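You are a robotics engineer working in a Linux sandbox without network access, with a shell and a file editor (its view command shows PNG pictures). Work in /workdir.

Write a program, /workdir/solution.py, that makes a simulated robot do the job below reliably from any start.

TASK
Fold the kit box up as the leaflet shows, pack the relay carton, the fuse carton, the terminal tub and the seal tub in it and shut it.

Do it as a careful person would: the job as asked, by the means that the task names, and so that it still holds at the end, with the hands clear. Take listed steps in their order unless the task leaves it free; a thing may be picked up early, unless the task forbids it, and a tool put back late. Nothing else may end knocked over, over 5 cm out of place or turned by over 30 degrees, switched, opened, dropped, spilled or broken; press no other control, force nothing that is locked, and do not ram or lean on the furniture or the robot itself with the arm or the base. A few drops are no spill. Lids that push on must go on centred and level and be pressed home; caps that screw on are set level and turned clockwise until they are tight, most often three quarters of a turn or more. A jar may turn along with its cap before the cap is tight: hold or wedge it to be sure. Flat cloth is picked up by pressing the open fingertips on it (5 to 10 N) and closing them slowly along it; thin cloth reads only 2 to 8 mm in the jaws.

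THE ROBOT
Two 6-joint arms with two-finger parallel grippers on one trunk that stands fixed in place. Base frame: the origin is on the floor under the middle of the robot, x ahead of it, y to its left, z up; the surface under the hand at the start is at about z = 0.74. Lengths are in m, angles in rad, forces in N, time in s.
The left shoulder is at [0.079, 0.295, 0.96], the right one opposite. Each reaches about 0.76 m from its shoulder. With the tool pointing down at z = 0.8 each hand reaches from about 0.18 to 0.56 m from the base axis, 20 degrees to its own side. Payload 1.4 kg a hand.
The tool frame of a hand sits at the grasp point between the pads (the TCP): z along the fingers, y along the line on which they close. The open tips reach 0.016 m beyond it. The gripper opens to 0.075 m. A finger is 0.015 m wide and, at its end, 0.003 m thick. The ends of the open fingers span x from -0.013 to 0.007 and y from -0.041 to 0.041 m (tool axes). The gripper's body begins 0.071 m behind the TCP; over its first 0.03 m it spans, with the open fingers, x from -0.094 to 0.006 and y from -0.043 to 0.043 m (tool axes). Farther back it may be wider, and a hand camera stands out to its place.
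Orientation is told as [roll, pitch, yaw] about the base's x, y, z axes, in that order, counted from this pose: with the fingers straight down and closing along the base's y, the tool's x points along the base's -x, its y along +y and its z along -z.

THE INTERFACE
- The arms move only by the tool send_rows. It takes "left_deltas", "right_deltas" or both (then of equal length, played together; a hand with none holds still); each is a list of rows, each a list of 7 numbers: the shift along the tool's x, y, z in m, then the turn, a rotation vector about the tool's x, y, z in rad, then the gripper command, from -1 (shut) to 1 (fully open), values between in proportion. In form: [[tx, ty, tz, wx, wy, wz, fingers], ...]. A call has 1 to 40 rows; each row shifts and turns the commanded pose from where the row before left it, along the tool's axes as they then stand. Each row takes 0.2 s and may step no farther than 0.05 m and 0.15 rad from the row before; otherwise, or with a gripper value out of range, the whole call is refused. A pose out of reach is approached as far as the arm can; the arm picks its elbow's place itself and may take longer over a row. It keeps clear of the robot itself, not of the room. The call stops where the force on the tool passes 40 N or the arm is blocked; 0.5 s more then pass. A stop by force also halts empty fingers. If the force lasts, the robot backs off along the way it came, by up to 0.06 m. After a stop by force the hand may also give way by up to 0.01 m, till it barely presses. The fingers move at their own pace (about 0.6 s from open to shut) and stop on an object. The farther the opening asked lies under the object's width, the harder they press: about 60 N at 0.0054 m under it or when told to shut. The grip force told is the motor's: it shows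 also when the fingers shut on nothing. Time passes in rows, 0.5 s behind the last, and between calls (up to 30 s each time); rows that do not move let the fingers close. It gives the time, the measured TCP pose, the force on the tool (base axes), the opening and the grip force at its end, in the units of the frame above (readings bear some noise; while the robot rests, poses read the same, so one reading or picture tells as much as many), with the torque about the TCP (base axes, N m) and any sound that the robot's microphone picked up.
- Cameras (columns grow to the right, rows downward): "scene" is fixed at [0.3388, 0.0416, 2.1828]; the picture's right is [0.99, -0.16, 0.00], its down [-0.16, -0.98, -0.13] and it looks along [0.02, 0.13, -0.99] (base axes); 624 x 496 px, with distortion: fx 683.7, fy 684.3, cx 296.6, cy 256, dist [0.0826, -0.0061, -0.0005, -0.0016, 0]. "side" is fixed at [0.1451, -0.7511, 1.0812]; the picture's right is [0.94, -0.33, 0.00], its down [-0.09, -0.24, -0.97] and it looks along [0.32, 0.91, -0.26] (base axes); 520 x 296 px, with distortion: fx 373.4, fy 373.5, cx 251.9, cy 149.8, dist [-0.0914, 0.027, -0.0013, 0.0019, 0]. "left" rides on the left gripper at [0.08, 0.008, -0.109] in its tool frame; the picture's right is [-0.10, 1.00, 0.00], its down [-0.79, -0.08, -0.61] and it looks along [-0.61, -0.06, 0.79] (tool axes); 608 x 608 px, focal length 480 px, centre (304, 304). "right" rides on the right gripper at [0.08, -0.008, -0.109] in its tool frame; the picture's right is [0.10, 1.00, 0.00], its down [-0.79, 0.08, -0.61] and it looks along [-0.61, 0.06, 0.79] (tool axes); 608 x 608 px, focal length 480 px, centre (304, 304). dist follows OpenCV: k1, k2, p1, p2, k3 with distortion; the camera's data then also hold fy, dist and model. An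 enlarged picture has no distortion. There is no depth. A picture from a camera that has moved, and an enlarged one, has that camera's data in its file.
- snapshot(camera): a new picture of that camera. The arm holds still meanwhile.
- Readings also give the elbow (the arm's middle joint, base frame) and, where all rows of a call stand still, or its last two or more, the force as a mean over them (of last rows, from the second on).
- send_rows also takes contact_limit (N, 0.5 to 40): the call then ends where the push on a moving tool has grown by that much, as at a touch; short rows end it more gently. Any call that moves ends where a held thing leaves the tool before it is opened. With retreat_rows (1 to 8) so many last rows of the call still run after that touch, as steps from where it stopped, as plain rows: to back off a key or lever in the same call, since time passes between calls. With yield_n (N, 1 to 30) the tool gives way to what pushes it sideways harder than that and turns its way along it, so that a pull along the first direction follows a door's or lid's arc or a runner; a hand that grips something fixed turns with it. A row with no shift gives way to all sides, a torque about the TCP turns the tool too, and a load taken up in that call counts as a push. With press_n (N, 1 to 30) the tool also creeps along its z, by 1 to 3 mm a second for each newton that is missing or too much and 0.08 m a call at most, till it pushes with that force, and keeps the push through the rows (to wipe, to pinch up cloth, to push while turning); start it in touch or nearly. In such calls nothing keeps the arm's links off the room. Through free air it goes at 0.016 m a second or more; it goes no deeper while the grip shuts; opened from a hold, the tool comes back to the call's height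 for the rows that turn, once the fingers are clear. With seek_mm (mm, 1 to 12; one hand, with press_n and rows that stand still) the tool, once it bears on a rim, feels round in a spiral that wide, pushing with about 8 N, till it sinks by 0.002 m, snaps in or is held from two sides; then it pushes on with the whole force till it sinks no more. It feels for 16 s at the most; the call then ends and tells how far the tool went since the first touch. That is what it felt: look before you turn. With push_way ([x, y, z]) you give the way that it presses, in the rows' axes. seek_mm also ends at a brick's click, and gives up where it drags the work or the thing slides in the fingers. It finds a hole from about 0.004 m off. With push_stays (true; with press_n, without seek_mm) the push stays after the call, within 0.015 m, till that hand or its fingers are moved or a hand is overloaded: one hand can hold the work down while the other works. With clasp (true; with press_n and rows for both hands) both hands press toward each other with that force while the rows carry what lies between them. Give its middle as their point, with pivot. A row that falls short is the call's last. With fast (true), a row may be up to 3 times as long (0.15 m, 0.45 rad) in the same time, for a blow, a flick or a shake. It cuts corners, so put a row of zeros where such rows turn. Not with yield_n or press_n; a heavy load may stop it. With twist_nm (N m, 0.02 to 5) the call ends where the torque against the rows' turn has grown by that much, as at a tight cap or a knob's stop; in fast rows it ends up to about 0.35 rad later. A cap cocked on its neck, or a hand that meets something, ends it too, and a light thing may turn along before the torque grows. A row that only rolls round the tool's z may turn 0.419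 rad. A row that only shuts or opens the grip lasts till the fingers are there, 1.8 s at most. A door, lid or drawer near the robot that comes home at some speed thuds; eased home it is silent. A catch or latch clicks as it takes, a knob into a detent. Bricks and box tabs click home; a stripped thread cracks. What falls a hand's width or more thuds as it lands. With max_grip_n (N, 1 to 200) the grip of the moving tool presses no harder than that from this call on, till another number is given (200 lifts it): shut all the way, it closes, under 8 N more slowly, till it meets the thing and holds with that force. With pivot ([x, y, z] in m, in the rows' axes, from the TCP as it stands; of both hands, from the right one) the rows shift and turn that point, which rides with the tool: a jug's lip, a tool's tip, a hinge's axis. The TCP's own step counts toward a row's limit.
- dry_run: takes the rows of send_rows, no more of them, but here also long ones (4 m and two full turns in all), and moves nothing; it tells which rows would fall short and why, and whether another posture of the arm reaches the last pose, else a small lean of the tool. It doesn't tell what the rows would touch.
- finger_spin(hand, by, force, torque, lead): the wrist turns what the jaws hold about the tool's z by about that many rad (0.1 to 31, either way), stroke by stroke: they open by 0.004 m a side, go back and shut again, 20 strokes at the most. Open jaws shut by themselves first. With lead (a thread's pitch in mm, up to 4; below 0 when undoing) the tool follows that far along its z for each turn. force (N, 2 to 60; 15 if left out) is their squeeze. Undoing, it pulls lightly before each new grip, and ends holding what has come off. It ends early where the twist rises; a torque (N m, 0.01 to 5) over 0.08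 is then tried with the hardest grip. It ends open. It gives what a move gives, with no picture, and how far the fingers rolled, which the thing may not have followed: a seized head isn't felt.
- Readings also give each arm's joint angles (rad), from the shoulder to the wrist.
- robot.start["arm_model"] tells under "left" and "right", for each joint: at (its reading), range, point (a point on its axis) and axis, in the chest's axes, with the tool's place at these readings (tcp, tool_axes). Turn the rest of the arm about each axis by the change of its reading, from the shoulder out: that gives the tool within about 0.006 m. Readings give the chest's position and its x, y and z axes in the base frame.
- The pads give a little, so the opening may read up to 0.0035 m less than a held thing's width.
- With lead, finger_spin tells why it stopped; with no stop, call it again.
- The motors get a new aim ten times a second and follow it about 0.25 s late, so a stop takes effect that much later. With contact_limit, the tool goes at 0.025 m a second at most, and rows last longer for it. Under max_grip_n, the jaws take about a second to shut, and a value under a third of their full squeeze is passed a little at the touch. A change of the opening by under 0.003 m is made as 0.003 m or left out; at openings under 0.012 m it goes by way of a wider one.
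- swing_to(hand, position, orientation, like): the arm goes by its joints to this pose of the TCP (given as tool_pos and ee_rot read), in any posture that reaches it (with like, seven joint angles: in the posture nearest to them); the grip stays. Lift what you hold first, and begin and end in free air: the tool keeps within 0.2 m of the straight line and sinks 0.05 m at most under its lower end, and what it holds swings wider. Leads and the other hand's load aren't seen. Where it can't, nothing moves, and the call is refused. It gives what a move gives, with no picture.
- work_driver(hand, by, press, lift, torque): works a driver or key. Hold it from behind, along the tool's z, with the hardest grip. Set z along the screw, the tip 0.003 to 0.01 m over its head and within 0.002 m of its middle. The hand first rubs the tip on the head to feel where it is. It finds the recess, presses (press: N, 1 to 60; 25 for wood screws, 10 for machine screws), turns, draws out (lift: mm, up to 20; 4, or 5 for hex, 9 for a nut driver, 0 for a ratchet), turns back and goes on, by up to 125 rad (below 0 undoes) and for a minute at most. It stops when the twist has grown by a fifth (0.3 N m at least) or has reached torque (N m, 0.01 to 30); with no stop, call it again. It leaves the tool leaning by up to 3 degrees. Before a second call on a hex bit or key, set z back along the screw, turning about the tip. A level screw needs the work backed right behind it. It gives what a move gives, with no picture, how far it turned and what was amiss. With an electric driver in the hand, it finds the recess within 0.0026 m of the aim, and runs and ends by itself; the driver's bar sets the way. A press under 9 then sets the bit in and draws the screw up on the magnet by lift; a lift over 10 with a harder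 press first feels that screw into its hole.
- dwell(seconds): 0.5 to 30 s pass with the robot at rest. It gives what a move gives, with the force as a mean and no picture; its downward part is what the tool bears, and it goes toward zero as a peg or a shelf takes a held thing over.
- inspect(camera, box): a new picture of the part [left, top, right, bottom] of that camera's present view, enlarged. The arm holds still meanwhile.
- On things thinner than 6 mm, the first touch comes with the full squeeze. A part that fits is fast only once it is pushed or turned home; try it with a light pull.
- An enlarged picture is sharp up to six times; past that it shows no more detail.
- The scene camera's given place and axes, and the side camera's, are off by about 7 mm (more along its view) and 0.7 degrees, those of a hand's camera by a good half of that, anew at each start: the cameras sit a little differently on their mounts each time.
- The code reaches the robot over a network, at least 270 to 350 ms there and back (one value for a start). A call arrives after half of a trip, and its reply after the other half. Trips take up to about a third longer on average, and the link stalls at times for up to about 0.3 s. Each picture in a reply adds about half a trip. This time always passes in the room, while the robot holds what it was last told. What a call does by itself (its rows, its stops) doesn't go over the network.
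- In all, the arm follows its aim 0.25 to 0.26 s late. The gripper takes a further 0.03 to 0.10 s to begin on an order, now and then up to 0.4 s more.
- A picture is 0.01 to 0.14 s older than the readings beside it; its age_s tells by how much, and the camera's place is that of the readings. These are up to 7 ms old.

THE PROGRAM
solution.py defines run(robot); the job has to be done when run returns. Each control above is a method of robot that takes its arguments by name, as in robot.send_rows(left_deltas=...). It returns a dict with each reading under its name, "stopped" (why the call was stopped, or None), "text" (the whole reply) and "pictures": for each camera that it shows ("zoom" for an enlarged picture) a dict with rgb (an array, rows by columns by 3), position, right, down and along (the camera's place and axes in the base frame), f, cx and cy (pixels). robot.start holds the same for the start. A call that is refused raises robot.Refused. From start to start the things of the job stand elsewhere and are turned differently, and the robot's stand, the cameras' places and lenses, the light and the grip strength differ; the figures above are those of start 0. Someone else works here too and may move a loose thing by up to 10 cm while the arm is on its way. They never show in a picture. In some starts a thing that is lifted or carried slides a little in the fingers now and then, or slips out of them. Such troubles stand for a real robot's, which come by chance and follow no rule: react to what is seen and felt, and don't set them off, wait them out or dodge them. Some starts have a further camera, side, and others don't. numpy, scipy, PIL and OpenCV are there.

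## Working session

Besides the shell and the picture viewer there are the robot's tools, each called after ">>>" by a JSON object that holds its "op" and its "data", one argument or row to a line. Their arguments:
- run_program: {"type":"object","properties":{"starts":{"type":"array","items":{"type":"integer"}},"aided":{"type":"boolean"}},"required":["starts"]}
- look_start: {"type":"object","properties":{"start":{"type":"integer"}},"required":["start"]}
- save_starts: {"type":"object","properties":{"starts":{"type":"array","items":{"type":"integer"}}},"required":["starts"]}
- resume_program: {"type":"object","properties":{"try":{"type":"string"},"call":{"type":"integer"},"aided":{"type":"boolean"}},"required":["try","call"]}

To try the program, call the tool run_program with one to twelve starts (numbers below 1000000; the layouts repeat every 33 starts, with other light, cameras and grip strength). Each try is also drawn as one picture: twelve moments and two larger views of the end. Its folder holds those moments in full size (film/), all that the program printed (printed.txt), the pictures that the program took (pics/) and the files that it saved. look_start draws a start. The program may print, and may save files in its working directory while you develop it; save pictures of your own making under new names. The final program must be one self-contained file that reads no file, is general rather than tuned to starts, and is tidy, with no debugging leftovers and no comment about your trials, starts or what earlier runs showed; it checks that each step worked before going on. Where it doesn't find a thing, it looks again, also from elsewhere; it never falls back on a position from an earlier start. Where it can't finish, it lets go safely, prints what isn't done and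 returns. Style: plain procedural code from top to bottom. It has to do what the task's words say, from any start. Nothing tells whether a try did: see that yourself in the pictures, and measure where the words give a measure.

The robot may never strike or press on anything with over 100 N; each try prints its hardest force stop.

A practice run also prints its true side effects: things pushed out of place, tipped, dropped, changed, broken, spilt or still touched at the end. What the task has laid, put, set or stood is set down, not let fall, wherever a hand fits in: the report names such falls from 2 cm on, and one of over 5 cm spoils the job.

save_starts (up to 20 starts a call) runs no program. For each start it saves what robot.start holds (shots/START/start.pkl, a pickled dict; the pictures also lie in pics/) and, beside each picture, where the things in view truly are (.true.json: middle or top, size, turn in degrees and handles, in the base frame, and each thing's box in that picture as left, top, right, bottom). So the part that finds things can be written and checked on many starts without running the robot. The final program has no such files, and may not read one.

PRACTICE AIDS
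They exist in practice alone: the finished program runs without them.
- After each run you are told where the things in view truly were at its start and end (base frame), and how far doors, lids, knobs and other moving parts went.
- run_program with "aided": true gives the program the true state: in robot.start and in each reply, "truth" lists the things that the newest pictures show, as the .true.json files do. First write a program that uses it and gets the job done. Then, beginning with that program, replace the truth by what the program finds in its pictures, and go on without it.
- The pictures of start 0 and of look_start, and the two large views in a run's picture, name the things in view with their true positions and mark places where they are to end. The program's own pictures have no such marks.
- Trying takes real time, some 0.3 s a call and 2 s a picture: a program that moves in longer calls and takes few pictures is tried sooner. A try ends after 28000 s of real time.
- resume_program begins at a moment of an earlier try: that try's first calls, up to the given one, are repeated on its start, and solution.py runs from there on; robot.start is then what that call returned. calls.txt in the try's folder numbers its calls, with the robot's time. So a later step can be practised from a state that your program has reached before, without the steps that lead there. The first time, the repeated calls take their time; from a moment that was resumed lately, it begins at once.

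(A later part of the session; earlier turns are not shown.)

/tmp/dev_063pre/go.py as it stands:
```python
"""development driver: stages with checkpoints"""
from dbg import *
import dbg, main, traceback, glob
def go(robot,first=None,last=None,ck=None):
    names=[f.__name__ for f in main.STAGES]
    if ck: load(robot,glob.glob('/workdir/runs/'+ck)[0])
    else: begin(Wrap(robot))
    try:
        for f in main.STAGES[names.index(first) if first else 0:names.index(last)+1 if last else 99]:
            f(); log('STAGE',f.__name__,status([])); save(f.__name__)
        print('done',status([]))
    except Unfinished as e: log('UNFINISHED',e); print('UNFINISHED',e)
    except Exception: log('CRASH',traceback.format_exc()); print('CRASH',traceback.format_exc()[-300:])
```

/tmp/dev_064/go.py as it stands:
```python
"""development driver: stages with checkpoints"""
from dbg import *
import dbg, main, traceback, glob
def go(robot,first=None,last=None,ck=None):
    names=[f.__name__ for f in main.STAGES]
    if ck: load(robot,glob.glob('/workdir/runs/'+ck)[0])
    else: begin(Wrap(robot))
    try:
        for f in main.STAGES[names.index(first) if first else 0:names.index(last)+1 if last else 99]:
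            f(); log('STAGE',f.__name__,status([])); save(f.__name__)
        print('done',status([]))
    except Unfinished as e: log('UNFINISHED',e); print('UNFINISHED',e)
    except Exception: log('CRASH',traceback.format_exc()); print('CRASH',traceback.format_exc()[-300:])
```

```bash
cd /workdir; cat solution.py; ls; ls runs | tail -20; wc -l dev/*.py
```

```text
import sys; sys.path.insert(0,'/workdir/dev')
from go import *
def run(robot): go(robot,last='make_ready')
dev
pics
runs
shots
solution.py
start0
tools
view
076_start61
076_start62
076_start64
076_start65
076_start93
077_start57
078_start57
079_start56
080_start57
081_start56
082_start57
083_start56
084_start13
084_start5
084_start50
084_start51
084_start53
084_start55
084_start65
084_start7
    83 dev/box.py
    29 dev/clash.py
   954 dev/core.py
   111 dev/dbg.py
    23 dev/exp.py
    78 dev/fake.py
    25 dev/go.py
   275 dev/items.py
    48 dev/kin.py
   132 dev/main.py
   228 dev/moves.py
   538 dev/steps.py
  2524 total
```

```bash
cd /workdir; cat tools/sum.sh; cat tools/build.py; tools/sum.sh 084 | head -100
```

```text
#!/bin/bash
# sum.sh runprefix : retries, stops and failed looks
for d in /workdir/runs/$1*; do echo "== ${d##*_} $(grep -E "BEGIN|LOST|UNFIN|carry [0-9]" $d/log.txt | sed -E 's/ +\|.*//; s/ \[\(.*//; s/BEGIN //; s/raising the /R/; s/turning the /T/; s/ wall//; s/ ears in//; s/\[[0-9]+\] //; s/ of /\//; s/rolling the front/roll/; s/moving the box/mv/; s/folding the wings and the flap/W/; s/shutting the lid/shut/; s/carry /c/' | tr '\n' ' ')"; grep STOPPED $d/log.txt | grep -v "left the tool" | cut -c1-100; grep "look.*False" $d/log.txt | cut -c1-110; grep -c "out of reach" $d/log.txt | grep -v '^0' | sed 's/^/short:/'; done
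# build.py out: the single file from the parts in dev/
import re,sys
parts=[]
for k,n in enumerate(['core','steps','items','moves','main']):
    L=[l for l in open('/workdir/dev/%s.py'%n).read().split('\n') if not l.endswith('#dev') and not (k and re.match(r'(import core|from \w+ import \*)',l))]
    parts.append('\n'.join(L).replace('core.tip','tip').strip('\n'))
s='\n\n\n'.join(parts)+'\n'
assert 'core.' not in s, [l for l in s.split('\n') if 'core.' in l]
open(sys.argv[1],'w').write(s); compile(s,'s','exec'); print(len(s.split('\n')),'lines')
== start13 c11/23 c12/13 c12/13 c2/2 
== start5 c9/9 
== start50 c13/13 c10/10 
== start51 c7/29 c14/23 c10/10 
[110] STOPPED stopped in row 22 (right hand): the arm was blocked (hand on something outside); the c
== start53 c13/13 c9/9 
[122] look scene False fit 0.05 n500 r40 c83627 box [437.5 -25. ] -92.0 (430 88 742 y-111 t0) 
== start55 c6/6 
== start65 c11/11 c9/9 
== start7 c15/40 c10/35 c10/27 c12/12 
[125] look scene False fit 0.08 n547 r40 c44823 box [430.1 -81.2] 21.5 (473 -48 742 y65 t0) 
```

```bash
cd /workdir; cat dev/main.py; sed -n '/^def on_lid/,$p' dev/steps.py
```

```text
import core
from core import *
from steps import *
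from items import *
from moves import *

# ---------------------------------------------------------------- the job


def attempt(what, action, done, *doubtful):
    """Do a step, and again if need be, until the box is seen to be as it should."""
    for _ in range(3):
        if done():
            return
        core.trace('BEGIN ' + what)  #dev
        earlier = S.x[FOLDS].copy()
        try:
            action()
        except Lost:
            core.trace('LOST')  #dev
            release(*HANDS)
        for hand in HANDS:
            stand_by(hand)
        locate(*doubtful, earlier=earlier)
    if not done():
        raise Unfinished(what + ' did not work')


def bring_to(part):
    place = best_place(part)
    attempt('moving the box', lambda: move_by_wall(place), lambda: is_at(place, 0.018, 5))


def look_round():
    withdraw(*HANDS)
    survey(take('scene'))
    search_box(180)
    locate()
    for hand in HANDS:
        calibrate(hand, 4)
    locate()
    survey(take('scene'))


def make_ready():
    lay_out()
    for hand in HANDS:
        calibrate(hand, 3)
    for hand in HANDS:
        stand_by(hand)


def fold_sides():
    for hand in ('right', 'left'):
        side = hand[0] + 'side'
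        attempt('raising the %s wall' % hand, lambda: raise_side(hand), lambda: fold(side) > 76, side)
    for hand in HANDS:
        attempt('turning the %s ears in' % hand, lambda: turn_ears(hand), lambda: min(fold(hand[0] + 'fe'), fold(hand[0] + 'be')) > 72)


def close_front():
    def lift_and_roll():
        bring_to('front')
        attempt('raising the front wall', raise_front, lambda: fold('front') > 17)
        bring_to('front')
        fold_front()
    attempt('rolling the front wall', lift_and_roll, lambda: 'click' in S.heard and fold('front') > 80, 'front', 'top', 'inner')


def stand_lid():
    attempt('raising the lid', lambda: raise_lid(best_place('lid')), lambda: fold('back') + fold('lid') > 55, 'back')
    bring_to('wings')


def fold_lid():
    attempt('folding the wings and the flap', fold_wings_and_flap, lambda: fold('flap') > 40, 'rwing', 'lwing', 'flap')


def pack_all():
    withdraw(*HANDS)
    for _ in range(14):
        locate()
        missing = [name for name in ITEMS if not (find_item(name) and packed(name))]
        if not missing:
            return
        pack(missing[0])
    raise Unfinished('the %s could not be packed' % ' and the '.join(missing))


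def close_box():
    def shut():
        bring_to('wings')
        for hand in HANDS:
            stand_by(hand)
        spread_walls()
        if swing_lid():
            tuck_flap()
    attempt('shutting the lid', shut, lambda: fold('back') + fold('lid') > 174, 'lid', 'rwing', 'lwing')
    withdraw(*HANDS)


STAGES = [
    ('finding the blank', look_round), ('laying it out', make_ready), ('folding the sides and the ears', fold_sides),
    ('locking the front wall', close_front), ('raising the lid', stand_lid), ('folding the wings and the flap', fold_lid),
    ('packing the box', pack_all), ('shutting the box', close_box)]


def carry_out(stage):
    """Do a stage; where a hand runs into something, let go, find the box again and take the stage up once more."""
    for _ in range(2):
        try:
            return stage()
        except Lost:
            core.trace('LOST STAGE')  #dev
            release(*HANDS)
            withdraw(*HANDS)
            locate()
    stage()


def run(robot):
    begin(robot)
    for k, (_, stage) in enumerate(STAGES):
        try:
            carry_out(stage)
        except (Unfinished, Lost, robot.Refused) as trouble:
            print('Stopped: %s. Not done: %s.' % (trouble, ', '.join(what for what, _ in STAGES[k:])))
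            with contextlib.suppress(Lost, robot.Refused):
                release(*HANDS)
                withdraw(*HANDS)
            return
    print('The box is folded, packed and shut.')
def on_lid(hand, back, lid, push=0, x=60, along=75, clear=0):
    slope = back + lid
    point, axes = on_blank('lid', (x, 109.8 + along, -1.5 - clear - np.interp(slope, (100, 180), (7, 2))), back=back, lid=lid)
    return step(hand, point, stance2(-90, np.interp(slope, (100, 180), (52, 35)), 12), force=push * axes[:, 2])


def on_corner(hand, gape, flap, wider=0, above=0, push=0):
    """The open jaws astride the fold between lid and flap, one fingertip on each."""
    folds = {'back': 90, 'lid': 90 - gape, 'flap': flap}
    upper, _ = on_blank('lid', (20, 208, -1.5), **folds)
    lower, axes = on_blank('flap', (20, 254, -1.5), **folds)
    across = upper - lower
    return step(hand, (upper + lower) / 2 + UP * above, stance2(0, 18, np.arctan2(across[2], across[1]) / DEG),
                np.linalg.norm(across) + wider, force=push * axes[:, 2] - 1.2 * UP * (above == 0))


def spread_walls():
    """Push the side walls outward, as far as their ears let them, to make room for the wings."""
    def both(*steps):
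        return {hand: [step(hand, (x, -18, z), stance2(-90, 12, 6), force=(push, 0, 0)) for x, z, push in steps] for hand in HANDS}
    follow(both((73, 85, 0), (73, 58, 0)))
    for hand in HANDS:
        look_before(hand)
    follow(both((73, 33, 0), (79, 33, 0), (79, 33, 5)), 0.04, rest=6)
    follow(both((76, 33, 0), (76, 58, 0), (110, 85, 0)), 0.06)


def on_roll(z, width, y=-63, back=0):
    return step('left', (45, y, z), stance2(0, 12, back), width)


def swing_lid():
    """Push the lid over, while the other hand holds the box at first. Gives whether its wings go in between the walls."""
    back, lid = fold('back'), fold('lid')
    follow({'left': [on_roll(85, 34), on_roll(60, 34)],
            'right': [on_lid('right', back, lid, x=140, clear=15), on_lid('right', back, lid, clear=15)]}, 0.1)
    look_before('left')
    follow({'left': [on_roll(32, 34)]}, 0.06)
    set_grip('left', 0)
    follow({'right': [on_lid('right', b, a, f) for b, a, f in ((back, lid, 0), (60, 22, 0.5), (75, 25, 0.8), (86, 27, 1))]}, 0.05)
    set_grip('left', 30)
    follow({'left': [on_roll(56, 30, back=15), on_roll(60, 30, -115, 15)]}, 0.1)
    follow({'right': [on_lid('right', 90, a, 2.2) for a in (36, 47, 59)]}, 0.05, rest=2)
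    lag = (reached('right') - on_blank('lid', (60, 184.8, -5), back=90, lid=59)[0]) @ [0, sin(31), cos(31)]
    expect('back', 90, 1)
    expect('lid', 59 - 0.76 * lag, 5)
    box_may_have_moved(0.003, 0.03)
    if look('left', 'lid') and fold('lid') > 50:
        return True
    way = [on_lid('right', b, a) for b, a in ((90, 42), (80, 30), (60, 24))]
    follow({'right': way + [on_lid('right', 49, 23, x=x, clear=15) for x in (60, 140)]}, 0.05)
    expect('back', 49, 5)
    expect('lid', 23, 5)
    return False


def tuck_flap():
    """Bend the flap in behind the front wall, with a finger behind the box, and press the lid down."""
    def behind(x, y, z, push=0):
        return step('right', (x, y, z), stance2(-72, 46, -7), force=(0, -push, 0))

    def pressing(gape, width, lean, push=0):
        point, _ = on_blank('lid', (20, 208, -1.5), back=90, lid=90 - gape)
        return step('left', point, stance2(0, 18, lean), width, 90, (0, 0, -push))
    follow({'right': [on_lid('right', 90, 59, 2.2)]}, 0.05)
    settle(['right'], 0.003, 2)
    follow({'left': [on_roll(125, 40, -115, 10), on_corner('left', 32, 70, 6, 25), on_corner('left', 32, 70, 6, 4)]}, 0.1)
    follow({'left': [on_corner('left', 26, 70, 4)]}, 0.04)
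    follow({'right': [on_lid('right', 90, 58, clear=15), behind(70, 92, 75), behind(40, 92, 14), behind(-8, 88, 10)]}, 0.1)
    follow({'right': [behind(-8, 75, 10)]}, 0.03)
    tuck = (25, 80, 1.2), (25, 90, 2.7), (25, 100, 4.2), (24, 108, 5.2), (17, 108, 5.2), (11, 104, 4.5)
    follow({'left': [on_corner('left', gape, flap, push=f) for gape, flap, f in tuck],
            'right': [behind(-8, 75, 10, max(f - 2, 0)) for _, _, f in tuck]}, 0.02)
    follow({'left': [pressing(10, 35, 20, 2), pressing(6, 32, 10, 3), pressing(0, 31, 0, 4), pressing(0, 31, 0, 6)],
            'right': [behind(-8, y, 10) for y in (75, 75, 80, 88)]}, 0.03)
    wait(10)
    follow({'left': [pressing(0, 31, 0), pressing(25, 31, 0)], 'right': [behind(20, 92, 14), behind(60, 92, 60)]}, 0.03)
    for name, degrees in (('back', 88), ('lid', 92), ('flap', 86)):
        expect(name, degrees, 4)
    stand_by('right')
    follow({'left': [step('left', (130, -20, 85), stance2(-10, 22, 5), 75)]})
    look('left', 'lid', 'back')
```

```bash
cd /workdir; sed -n 100,125p runs/084_start51/log.txt | cut -c1-260; grep -n "STOPPED" runs/084_start51/log.txt | cut -c1-400; cat dev/go.py
```

```text
[111] release L[110.5  48.3  14.3] e[-5.8  0.9 -0.2] F[-3  4  0] w36 |  (501 -59 742 y38 t0)
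[112] release R[-104.1   40.4   12. ] e[ 6.9 -0.4  1.9] F[-1  0 -1] w36 |  (501 -59 742 y38 t0)
[114] release L[107.8  69.6  38.1] e[-8.8  5.  -6.6] F[-1  0 -2] w46 |  (501 -59 742 y38 t0)
[116] release R[-102.6   40.6   49.6] e[ 8.5 -0.5  3.1] F[ 4 -1 -2] w46 |  (501 -59 742 y38 t0)
[117] travel L[-16.4 474.  188.7] e[-0.1  2.4  8.7] F[ 1 -3  2] w75 |  (501 -59 742 y38 t0)
[119] travel R[-387.6  -20.9  175. ] e[ 2.5  2.2 -5. ] F[3 1 1] w75 |  (501 -59 742 y38 t0)
[121] look scene True fit 0.91 n574 r18 c0 box [499.6 -50.7] 38.4 (501 -59 742 y38 t0) 
[122] ITEM relay carton [370.2 450.6 756. ] y27 (46, 34, 30) m0.4 true ([0.373, 0.445, 0.755], -154.0, 0)
[123] ITEM fuse carton [404.6 378.9 751. ] y13 (55, 32, 20) m0.3 true ([0.407, 0.373, 0.75], -166.0, 0)
[124] ITEM terminal tub [ 373.8 -454.3  754. ] y3 (40, 40, 26) m0.3 true ([0.373, -0.464, 0.753], -119.0, 0)
[125] ITEM seal tub [ 409.6 -384.4  752. ] y-2 (36, 36, 22) m0.4 true ([0.41, -0.394, 0.751], 20.0, 0)
[126] look scene True fit 0.91 n569 r18 c0 box [499.7 -50.6] 38.4 (501 -59 742 y38 t0) 
[126] carry 14 of 23 [((0, 267.3), 90, 180, 28), ((0, -156.2), -90, -180, 28)]  |  (501 -59 742 y38 t0) t221 real 397
[127] travel L[ -1.2 262.1  35.7] e[-0.4  2.4 -0.4] F[0 0 1] w36 |  (501 -59 742 y38 t0)
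[128] look left True fit 0.94 n250 r12 c0 [-1.4 -1.  -1.1] box [499.7 -50.6] 38.4 (501 -59 742 y38 t0) 
[129] travel R[  -0.2 -149.4   38. ] e[ 0.6 -0.9  1.9] F[0 0 1] w36 |  (501 -59 742 y38 t0)
[130] look right True fit 0.96 n263 r8 c0 [ 0.3  1.6 -0.3] box [499.5 -50.9] 38.4 (501 -59 742 y38 t0) 
[131] carry_blank L[ -1.2 257.2  10.8] e[-0.4  3.6 -1.3] F[0 0 2] w36 R[  -1.2 -144.9   14.4] e[-0.3 -2.3  2.3] F[0 0 2] w36 |  (501 -59 742 y38 t0)
[133] settle L[ -1.2 252.8  11.8] e[-0.4 -0.8 -0.3] F[ 0  0 -3] w36 R[  -0.3 -143.3   10.1] e[ 0.5 -0.7 -2. ] F[ 3 -1 -3] w36 |  (501 -59 742 y38 t0)
[134] carry_blank L[ -2.  252.9   7.4] e[-1.2 -0.7  1.3] F[-1  0 10] w36 R[  -1.2 -143.2    5.1] e[-0.3 -0.7 -1. ] F[1 0 7] w36 |  (501 -59 742 y38 t0)
[135] carry_blank L[ -2.2 248.8   8.5] e[-1.3 -2.8  2.4] F[ 0 10  7] w36 R[  -0.4 -135.5    7.7] e[0.5 5.  1.5] F[ 1 -6  2] w36 |  (501 -59 742 y38 t0)
[137] carry_blank L[ -2.5 250.4  16. ] e[-1.7  0.7 -0.1] F[-7  3  1] w36 R[   2.2 -133.8   17.9] e[3.  4.7 1.8] F[ 2 -2 -2] w36 | front=2 back=2 lid=3 (452 -67 744 y-38 t2)
[138] settle L[ -1.9 247.   16.1] e[-1.1 -2.6  0. ] F[-7  2  1] w36 R[  -1.2 -137.9   16.6] e[-0.4  0.6  0.5] F[ 1  0 -2] w36 | front=2 back=2 lid=2 (448 -69 743 y-39 t1)
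[139] carry_blank L[ -0.6 258.7   8.9] e[ 0.2 -1.   0.8] F[-7 -4  1] w36 R[  -0.9 -149.6    7.6] e[-0.  -1.1 -0.6] F[ 0  2 -2] w36 |  (448 -69 742 y-39 t0)
[140] carry_blank L[ -2.1 259.9  46.1] e[-1.3 -1.7 -5.1] F[ 7  3 -2] w36 R[  -1.  -150.4   50.9] e[-0.2  0.1 -0.2] F[-1 -1 -2] w36 |  (448 -69 742 y-39 t0)
[141] travel L[-424.6  134.6  180.5] e[ 0.4 -1.8  0.5] F[1 2 1] w75 | rbe=1 lbe=1 (448 -69 742 y-39 t0)
99:[110] STOPPED stopped in row 22 (right hand): the arm was blocked (hand on something outside); the commanded pose is now the measured one
"""development driver: stages with checkpoints"""
from dbg import *
import dbg, main, traceback, glob, subprocess
def find_ck(robot):
    t=robot.start['clock']
    out=subprocess.run('grep -H CHECKPOINT /workdir/runs/0[6-9]*/log.txt /workdir/runs/[1-9]*/log.txt',shell=True,capture_output=True,text=True).stdout
    best=None
    for l in out.splitlines():
        w=l.split(); 
        if abs(float(w[w.index('clock')+1])-t)<4:
            p=os.path.dirname(l.split(':')[0])+'/ck_%s.pkl'%w[2]; st=pickle.load(open(p,'rb'))[1]
            if 'left_tool_pos' not in robot.start or np.allclose(st['now']['left_tool_pos'],robot.start['left_tool_pos'],atol=1e-3): best=p,w[2]
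    return best
def go(robot,last=None,first=None,ck=None):
    names=[f.__name__ for _,f in main.STAGES]; k=0
    if ck: load(robot,glob.glob('/workdir/runs/'+ck)[0]); k=names.index(first)
    elif robot.start['clock']>1:
        p,name=find_ck(robot); load(robot,p); k=names.index(first or name)+(first is None); log('FROM',p)
    else: begin(Wrap(robot))
    try:
        for _,f in main.STAGES[k:names.index(last)+1 if last else 99]:
            main.carry_out(f); log('STAGE',f.__name__,status([])); save(f.__name__)
        print('done',status([]))
    except Unfinished as e: log('UNFINISHED',e); print('UNFINISHED',e); release(*HANDS); withdraw(*HANDS)
    except Exception: log('CRASH',traceback.format_exc()); print('CRASH',traceback.format_exc()[-300:])
```

```bash
cd /workdir; sed -n 84,99p runs/084_start51/log.txt | cut -c1-300; cat dev/moves.py
```

```text
[96] travel R[-366.   207.4  180.2] e[-0.7 -0.3  0.2] F[-1 -2 -1] w72 |  (511 -34 741 y72 t0)
[97] ITEM relay carton [369.3 450.9 756. ] y27 (46, 34, 30) m0.4 true ([0.373, 0.445, 0.755], -154.0, 0)
[98] ITEM fuse carton [403.8 379.2 751. ] y13 (55, 32, 20) m0.4 true ([0.407, 0.373, 0.75], -166.0, 0)
[99] ITEM terminal tub [ 373.3 -454.3  754. ] y2 (40, 40, 26) m0.3 true ([0.373, -0.464, 0.753], -119.0, 0)
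[100] ITEM seal tub [ 409.  -384.4  752. ] y-6 (36, 36, 22) m0.4 true ([0.41, -0.394, 0.751], 20.0, 0)
[101] look scene True fit 0.90 n597 r18 c0 box [509.8 -25.9] 72.3 (511 -34 741 y72 t0) 
[101] carry 7 of 29 [((129.3, 45), 0, 90, 28), ((-129.3, 45), 180, 90, 0)]  |  (511 -34 741 y72 t0) t174 real 311
[102] travel L[120.6  47.9  35.2] e[-1.   2.1 -0.9] F[0 3 2] w36 |  (511 -34 741 y72 t0)
[103] look left True fit 0.90 n328 r6 c0 [-0.5 -0.1  0.3] box [509.7 -26. ] 72.3 (511 -34 741 y72 t0) 
[104] travel R[-121.6   45.1   33.3] e[ 0.1  0.1 -0.1] F[0 1 3] w36 |  (511 -34 741 y72 t0)
[105] look right True fit 0.89 n337 r6 c0 [1.4 1.  0.6] box [509.6 -26.3] 72.3 (511 -34 741 y72 t0) 
[106] carry_blank L[117.5  47.8  11.3] e[ 1.9  2.  -0.8] F[1 0 2] w36 R[-115.7   47.1    8. ] e[-0.1  2.1 -1.4] F[-1  0  0] w36 |  (511 -34 741 y72 t0)
[107] settle L[114.5  46.6  11.8] e[-1.1  0.8 -0.3] F[0 5 2] w36 R[-115.3   45.1    8.6] e[ 0.3  0.1 -0.8] F[-1  0 -1] w36 |  (511 -34 741 y72 t0)
[108] carry_blank L[114.7  47.4   6.7] e[-0.9  1.6  0.6] F[1 0 8] w36 R[-114.6   43.2    4. ] e[ 1.  -1.8  0.6] F[ 1 -3  8] w36 |  (511 -34 741 y72 t0)
[109] carry_blank L[110.4  46.7   7.8] e[-3.3  0.9  1.7] F[9 1 6] w37 R[-106.6   42.1    4.7] e[ 7.  -2.9  1.3] F[-10   4   4] w36 |  (513 -31 742 y72 t0)
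[110] STOPPED stopped in row 22 (right hand): the arm was blocked (hand on something outside); the commanded pose is now the measured one
import core
from core import *
from steps import *
from items import *

# ---------------------------------------------------------------- bringing the box where the arms can work on it

VIEWS = [  # place of the fingertips (mm) and stance from which a hand's camera looks at the blank
    ((60, 30, 130), (-60, -30, 15)), ((60, 40, 90), (-100, 0, 25)), ((60, 10, 110), (-10, -90, 10)),
    ((100, 20, 50), (-80, 0, 35)), ((40, 60, 60), (-50, -60, 15))]
PLACES = {  # for each part of the job, places for the box (x, y, yaw), from the one that the arms reach best
    'sides': [(0.437, -0.025, -92), (0.435, -0.04, -94), (0.4, -0.07, -98), (0.385, -0.12, -101), (0.33, -0.2, -110)],
    'front': [(0.437, -0.025, -92), (0.435, -0.04, -94), (0.435, -0.11, -95), (0.43, -0.17, -99)],
    'lid': [(0.385, 0, -92), (0.37, -0.06, -95), (0.34, -0.12, -95), (0.32, -0.18, -95)],
    'wings': [(0.385, 0, -92), (0.37, -0.04, -95), (0.33, -0.06, -90), (0.3, -0.1, -90)],
}
BLANK = RIM_POINT[::5]
TAKEN_UP = {  # points that the box and the hands reach on the leaflet's side
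    'sides': np.vstack([BLANK, [-0.17, 0.18, 0.085]]), 'front': BLANK, 'lid': BLANK,
    'wings': np.array([(x, 0.135, 0.05) for x in np.linspace(-0.34, 0.1, 20)])}
MIDDLE = frame(p=(0, 0.055, 0))
GRIPS = [  # two points of the blank's edge (mm) with their outward bearings, and the force that squeezes them
    (((129.3, 45), 0), ((-129.3, 45), 180), 7), (((129.3, 50), 0), ((-129.3, -25), 180), 7),
    (((129.3, -25), 0), ((-129.3, 50), 180), 7), (((0, 267.3), 90), ((0, -156.2), -90), 5),
    (((50, 267.3), 90), ((-48, -159.2), -90), 5), (((-50, 267.3), 90), ((48, -159.2), -90), 5)]
TURNING_SPOTS = [(0.41, -0.03), (0.41, -0.12), (0.45, -0.06)]
Hold = collections.namedtuple('Hold', 'point outward along tilt')


def calibrate(hand, count):
    """Look at the flat blank from several sides, to learn where the hand and its camera truly are."""
    middle = box_place() @ MIDDLE
    upright = place_of(min(middle[0, 3] - 0.055, 0.43), np.clip(middle[1, 3], -0.2, 0.2), -90)
    seen = 0
    for k, (place, stance) in enumerate(VIEWS * 2):
        M = upright @ inv(box_place()) @ step(hand, place, stance).pose
        while joint_room(hand, M) < 0.25 and np.linalg.norm((M[:3, 3] - SHOULDER[hand])[:2]) > 0.33:
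            M = shifted(M, 0.01 * unit((SHOULDER[hand] - M[:3, 3]) * [1, 1, 0]))
        while stand_gaps(hand_points(M, 75)).min() < 0.05:
            M = shifted(M, [-0.01, 0, 0])
        if joint_room(hand, M) < 0.1 or room_gap(hand_points(M, 75)) < 0.03:
            continue
        travel(hand, Step(M, 75), speed=0.22)
        if not S.calibrated[hand]:
            absorb_fingertips(hand, take(hand))
        if look(hand):
            seen, S.calibrated[hand] = seen + 1, S.calibrated[hand] or seen > 0
        elif k % 2:
            withdraw(hand)
            locate()
        if seen == count:
            return withdraw(hand)
    raise Unfinished("the %s hand's camera could not make out the blank" % hand)


def locate(*doubtful, earlier=None):
    """Find the box from above and read these folds afresh; if need be, search the bench for it, also as folded earlier."""
    box_may_have_moved(0.006, 0.04)
    if look('scene', *doubtful):
        return
    withdraw(*HANDS)
    x, P = S.x.copy(), S.P.copy()
    for turn in (30, 60, 180):
        for folds in [x[FOLDS]] if earlier is None else [x[FOLDS], earlier]:
            S.x, S.P = x.copy(), P.copy()
            S.x[FOLDS] = folds
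            search_box(turn)
            if look('scene', *doubtful):
                return
    raise Unfinished('the box could not be made out')


def outline_gap(B):
    """How far the flat blank would be from the leaflet's stand at this place."""
    return stand_gaps(apply(B, BLANK)).min()


def best_place(part):
    """The place for a part of the job that the arms reach best, on the bench and clear of the leaflet."""
    for A, B in zip(PLACES[part], PLACES[part][1:]):
        for x, y, yaw in np.linspace(A, B, 8):
            x = max(x, S.edge + (0.07 if part == 'wings' else 0.075))
            if part in ('sides', 'front') and x > 0.42 and 0.142 < x - S.edge < 0.178:
                x = S.edge + (0.142 if S.edge > 0.278 else 0.178)
            place = place_of(x, y, yaw)
            if stand_gaps(apply(place, TAKEN_UP[part])).min() > 0.018:
                return place
    return place


def is_at(place, far=0.012, angle=4):
    return all(np.less(apart(box_place(), place), (far, angle * DEG)))


def way_through(*corners):
    """Places of the flat blank as its middle goes through these corners (x, y, yaw), giving way to the leaflet's stand."""
    way, least = [box_place()], min(0.015, outline_gap(box_place()))
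    for A, B in zip(corners, corners[1:]):
        count = int(max(np.linalg.norm(np.subtract(A, B)[:2]) / 0.015, abs(A[2] - B[2]) / 6)) + 1
        for corner in np.linspace(A, B, count + 1)[1:]:
            M = place_of(*corner) @ inv(MIDDLE)
            while outline_gap(M) < least:
                M = shifted(M, S.stand[:3, :3] @ [-0.002, -0.003, 0])
            way.append(M)
    return way


def on_edge(hold, out=0, z=0, force=(0, 0, 0)):
    """The outer finger's pad at a point of the blank's edge."""
    outward, aside = (np.array([cos(b), sin(b), 0]) for b in (hold.outward, hold.along))
    lean = 11 * outward + hold.tilt * aside
    stance = hold.along, np.arctan2(lean[1], lean[0]) / DEG, np.linalg.norm(lean)
    return step('right', np.r_[hold.point, z + 6 * sin(hold.tilt)] + out * outward, stance, 36, hold.outward, force)


def longest_hold(hand, point, outward, way):
    """For how many places of a way a hand can keep its pad on this point of the edge, and how it holds it then."""
    along = min((outward - 90, outward + 90), key=lambda b: cos(b + yaw_of(way[0])))
    best = 0, None
    for hold in (Hold(point, outward, along, tilt) for tilt in (0, 14, 28)):
        held, count = inv(box_place()) @ on_edge(hold).pose, 0
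        for B in way:
            if joint_room(hand, shifted(B @ held, 0.03 * UP)) < 0.15 or room_gap(hand_points(B @ held, 36)) < 0.02:
                break
            count += 1
        if count > best[0] and apply(way[0], np.r_[point, 0] * MM)[0] > S.edge + 0.02:
            best = count, hold
    return best


def best_grip(way):
    """The holds with which the two hands get farthest along a way: how many places, the holds and the squeeze."""
    best = 1, None, 0
    for one, other, squeeze in GRIPS:
        for edges in ((one, other), (other, one)):
            count, holds = len(way), {}
            for hand, edge in zip(HANDS, edges):
                if count > best[0]:
                    count, holds[hand] = longest_hold(hand, *edge, way[:count])
            if count > best[0]:
                best = count, holds, squeeze
    return best


def carries_needed(way):
    count = best_grip(way)[0]
    return np.inf if count == 1 else 1 if count == len(way) else 1 + carries_needed(way[count - 1:])


def way_to(place):
    """The way to a place that takes the fewest carries: straight there, or with the blank turned about where there is room."""
    A, B = ((*(M @ MIDDLE)[:2, 3], yaw_of(M)) for M in (box_place(), place))
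    turn = wrap((B[2] - A[2]) * DEG) / DEG
    options = []
    for yaw in A[2] + np.array([turn, turn - 360 * np.sign(turn)][:1 + (abs(turn) > 120)]):
        for corners in [[]] + [[(x, y, A[2]), (x, y, yaw)] for x, y in TURNING_SPOTS if x > S.edge + 0.08]:
            way = way_through(A, *corners, (*B[:2], yaw))
            options.append((carries_needed(way) + len(way) / 25, way))
            if options[0][0] < 3:
                return way
    cost, way = min(options, key=lambda option: option[0])
    if np.isinf(cost):
        raise Unfinished('the blank could not be brought within reach')
    return way


def carry_blank(way):
    """Squeeze the flat blank between a finger of each hand and carry it along a way as far as they can."""
    count, holds, squeeze = best_grip(way)
    core.trace('carry %d of %d %s' % (count, len(way), list(map(tuple, holds.values()))))  #dev

    def both(*steps):
        paths = {}
        for hand in HANDS:
            inward = unit(np.r_[np.subtract(holds[OTHER[hand]].point, holds[hand].point), 0])
            paths[hand] = [on_edge(holds[hand], out, z, push * inward - down * UP) for out, z, push, down in steps]
        return paths
    for hand in HANDS:
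        travel(hand, *both((10, 55, 0, 0), (10, 30, 0, 0))[hand])
        look_before(hand)
    follow(both((5, 12, 0, 0), (4, 6, 0, 0)), 0.05)
    settle(HANDS, 0.0015, 2)
    follow(both((4, 0, 0, 0), (4, 0, 0, 5)), 0.03)
    follow(both((4, 0, squeeze / 2, 5), (3, 0, squeeze, 5), (2, 0, squeeze, 2)), 0.02, rest=2)
    if max(map(astray, HANDS)) < 0.025:
        paths = both((0, 0, squeeze, 0), (0, 10, squeeze, 0))
        for B in way[1:count]:
            put_estimate(B)
            for hand, path in both((0, 10, squeeze, 0)).items():
                paths[hand] += path
        follow(paths, 0.05, 0.25)
    if max(map(astray, HANDS)) < 0.025:
        settle(HANDS, 0.004, 2)
        follow(both((0, 1, squeeze, 0), (0, 1, 0, 0), (10, 2, 0, 0)), 0.04)
    follow(both((12, 45, 0, 0)))
    box_may_have_moved(0.01, 0.06)


def lay_out():
    """Bring the flat blank to its place for folding, with the other things out of the way."""
    for _ in range(12):
        places = [best_place(part) for part in PLACES]
        there = is_at(places[0])
        way = [box_place()] if there else way_to(places[0])
        make_room(way + places)
        locate()
        if not is_at(way[0]):
            continue
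        if there:
            return
        try:
            carry_blank(way)
        except Lost:
            release(*HANDS)
        withdraw(*HANDS)
        locate()
    raise Unfinished('the blank could not be brought within reach')


def move_by_wall(place):
    """Pinch a side wall and draw the box to a place."""
    hand = 'right' if min(S.x[1], place[1, 3]) < -0.03 else 'left'
    take_wall(hand)
    follow({hand: [on_wall(hand, 30, 0)]}, 0.05)
    shift_box(hand, place)
    follow({hand: [on_wall(hand, 23, 0)]}, 0.05)
    set_grip(hand, 30)
    follow({hand: [on_wall(hand, 85, 30)]})
```

```bash
cd /workdir; sed -n '/^def send/,$p' dev/core.py | head -420; grep -n "^def \|^class " dev/core.py | tr '\n' ' ' | cut -c1-4000
```

```text
21:class Unfinished(Exception): 25:class Lost(Exception): 31:def sin(degrees): 35:def cos(degrees): 39:def rx(a): 44:def ry(a): 49:def rz(a): 54:def rotmat(v): 58:def rotvec(R): 62:def frame(R=np.eye(3), p=(0, 0, 0)): 68:def inv(M): 72:def apply(M, p): 76:def shifted(M, d): 80:def between(A, B, s): 85:def apart(A, B): 89:def unit(v): 93:def wrap(a): 112:def links(hand, q): 126:def fk(hand, q): 130:def ik(hand, M): 144:def push_torques(hand, q, force): 150:def weight_torques(hand, q): 161:def mirrored(outline): 165:def both_halves(outline): 205:def panel_frames(B, angles): 214:def rim_points(step): 230:def rim_in_room(F): 234:def within(outline, xy): 241:def first_hit(F, eye, X): 268:def start_estimate(): 280:def box_pose(x=None): 285:def fold(name): 289:def expect(name, degrees, doubt): 296:def box_may_have_moved(shift, turn): 301:def joint_errors(e, hand, q, slack): 306:def mount(e): 310:def tool(hand, x=None): 316:def tip(hand): 321:def joints_for(hand, M, slack=np.zeros(6)): 328:def camera_pose(camera, picture, x): 337:def camera_on_tool(side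): 346:def camera_jacobian(camera, picture, x): 358:def project(picture, C, X): 370:def fuse(H, residual): 380:def hues(camera, picture): 391:def gripper_parts(width): 405:def hands_mask(camera, picture, C): 419:def sample(image, points): 423:def card_mask(red, blue, light): 427:def bench_mask(red, blue, light): 431:def on_box(picture, C, mask): 440:def card_edges(camera, picture, C): 460:def outline_in_view(picture, C, F): 478:def edge_rows(picture, C, F, X, panel, n, J_camera): 489:def match_view(camera, picture, edges, x, reaches): 518:def absorb(camera, picture, wary=1): 540:def take(camera): 546:def take_close(centre, radius): 564:def plan_view(camera, picture, image): 570:def free_spots(camera, picture): 577:def survey(picture): 599:def stand_gaps(points): 605:def evidence(camera, picture): 620:def contradiction(x, eye, ends, card, area): 627:def guess_folds(names, sights): 638:def look(camera, *doubtful): 655:def look_before(hand): 661:def search_box(turn): 682:def absorb_fingertips(hand, picture): 714:def told_pose(reply, hand): 718:def note(reply): 737:def begin(robot): 749:def play(aims, rest=0, **options): 792:def anchor(hand): 805:def present(hand): 809:def follow(paths, speed=0.15, turn=0.6, rest=1, **options): 838:def astray(hand): 843:def settle(hands, tolerance, rounds): 858:def set_grip(hand, width, **options): 863:def attitude(camera, lean_to=0.0, lean=0.0): 869:def place_of(x, y, yaw): 873:def yaw_of(place): 877:def box_place(): 881:def at(x, y, z, R): 886:def hand_points(M, width): 893:def room_gap(points): 899:def joint_room(hand, M): 905:def travel(hand, *goals, speed=0.18): 918:def withdraw(*hands): 931:def release(*hands): 946:def look_out(hand, point): 
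```

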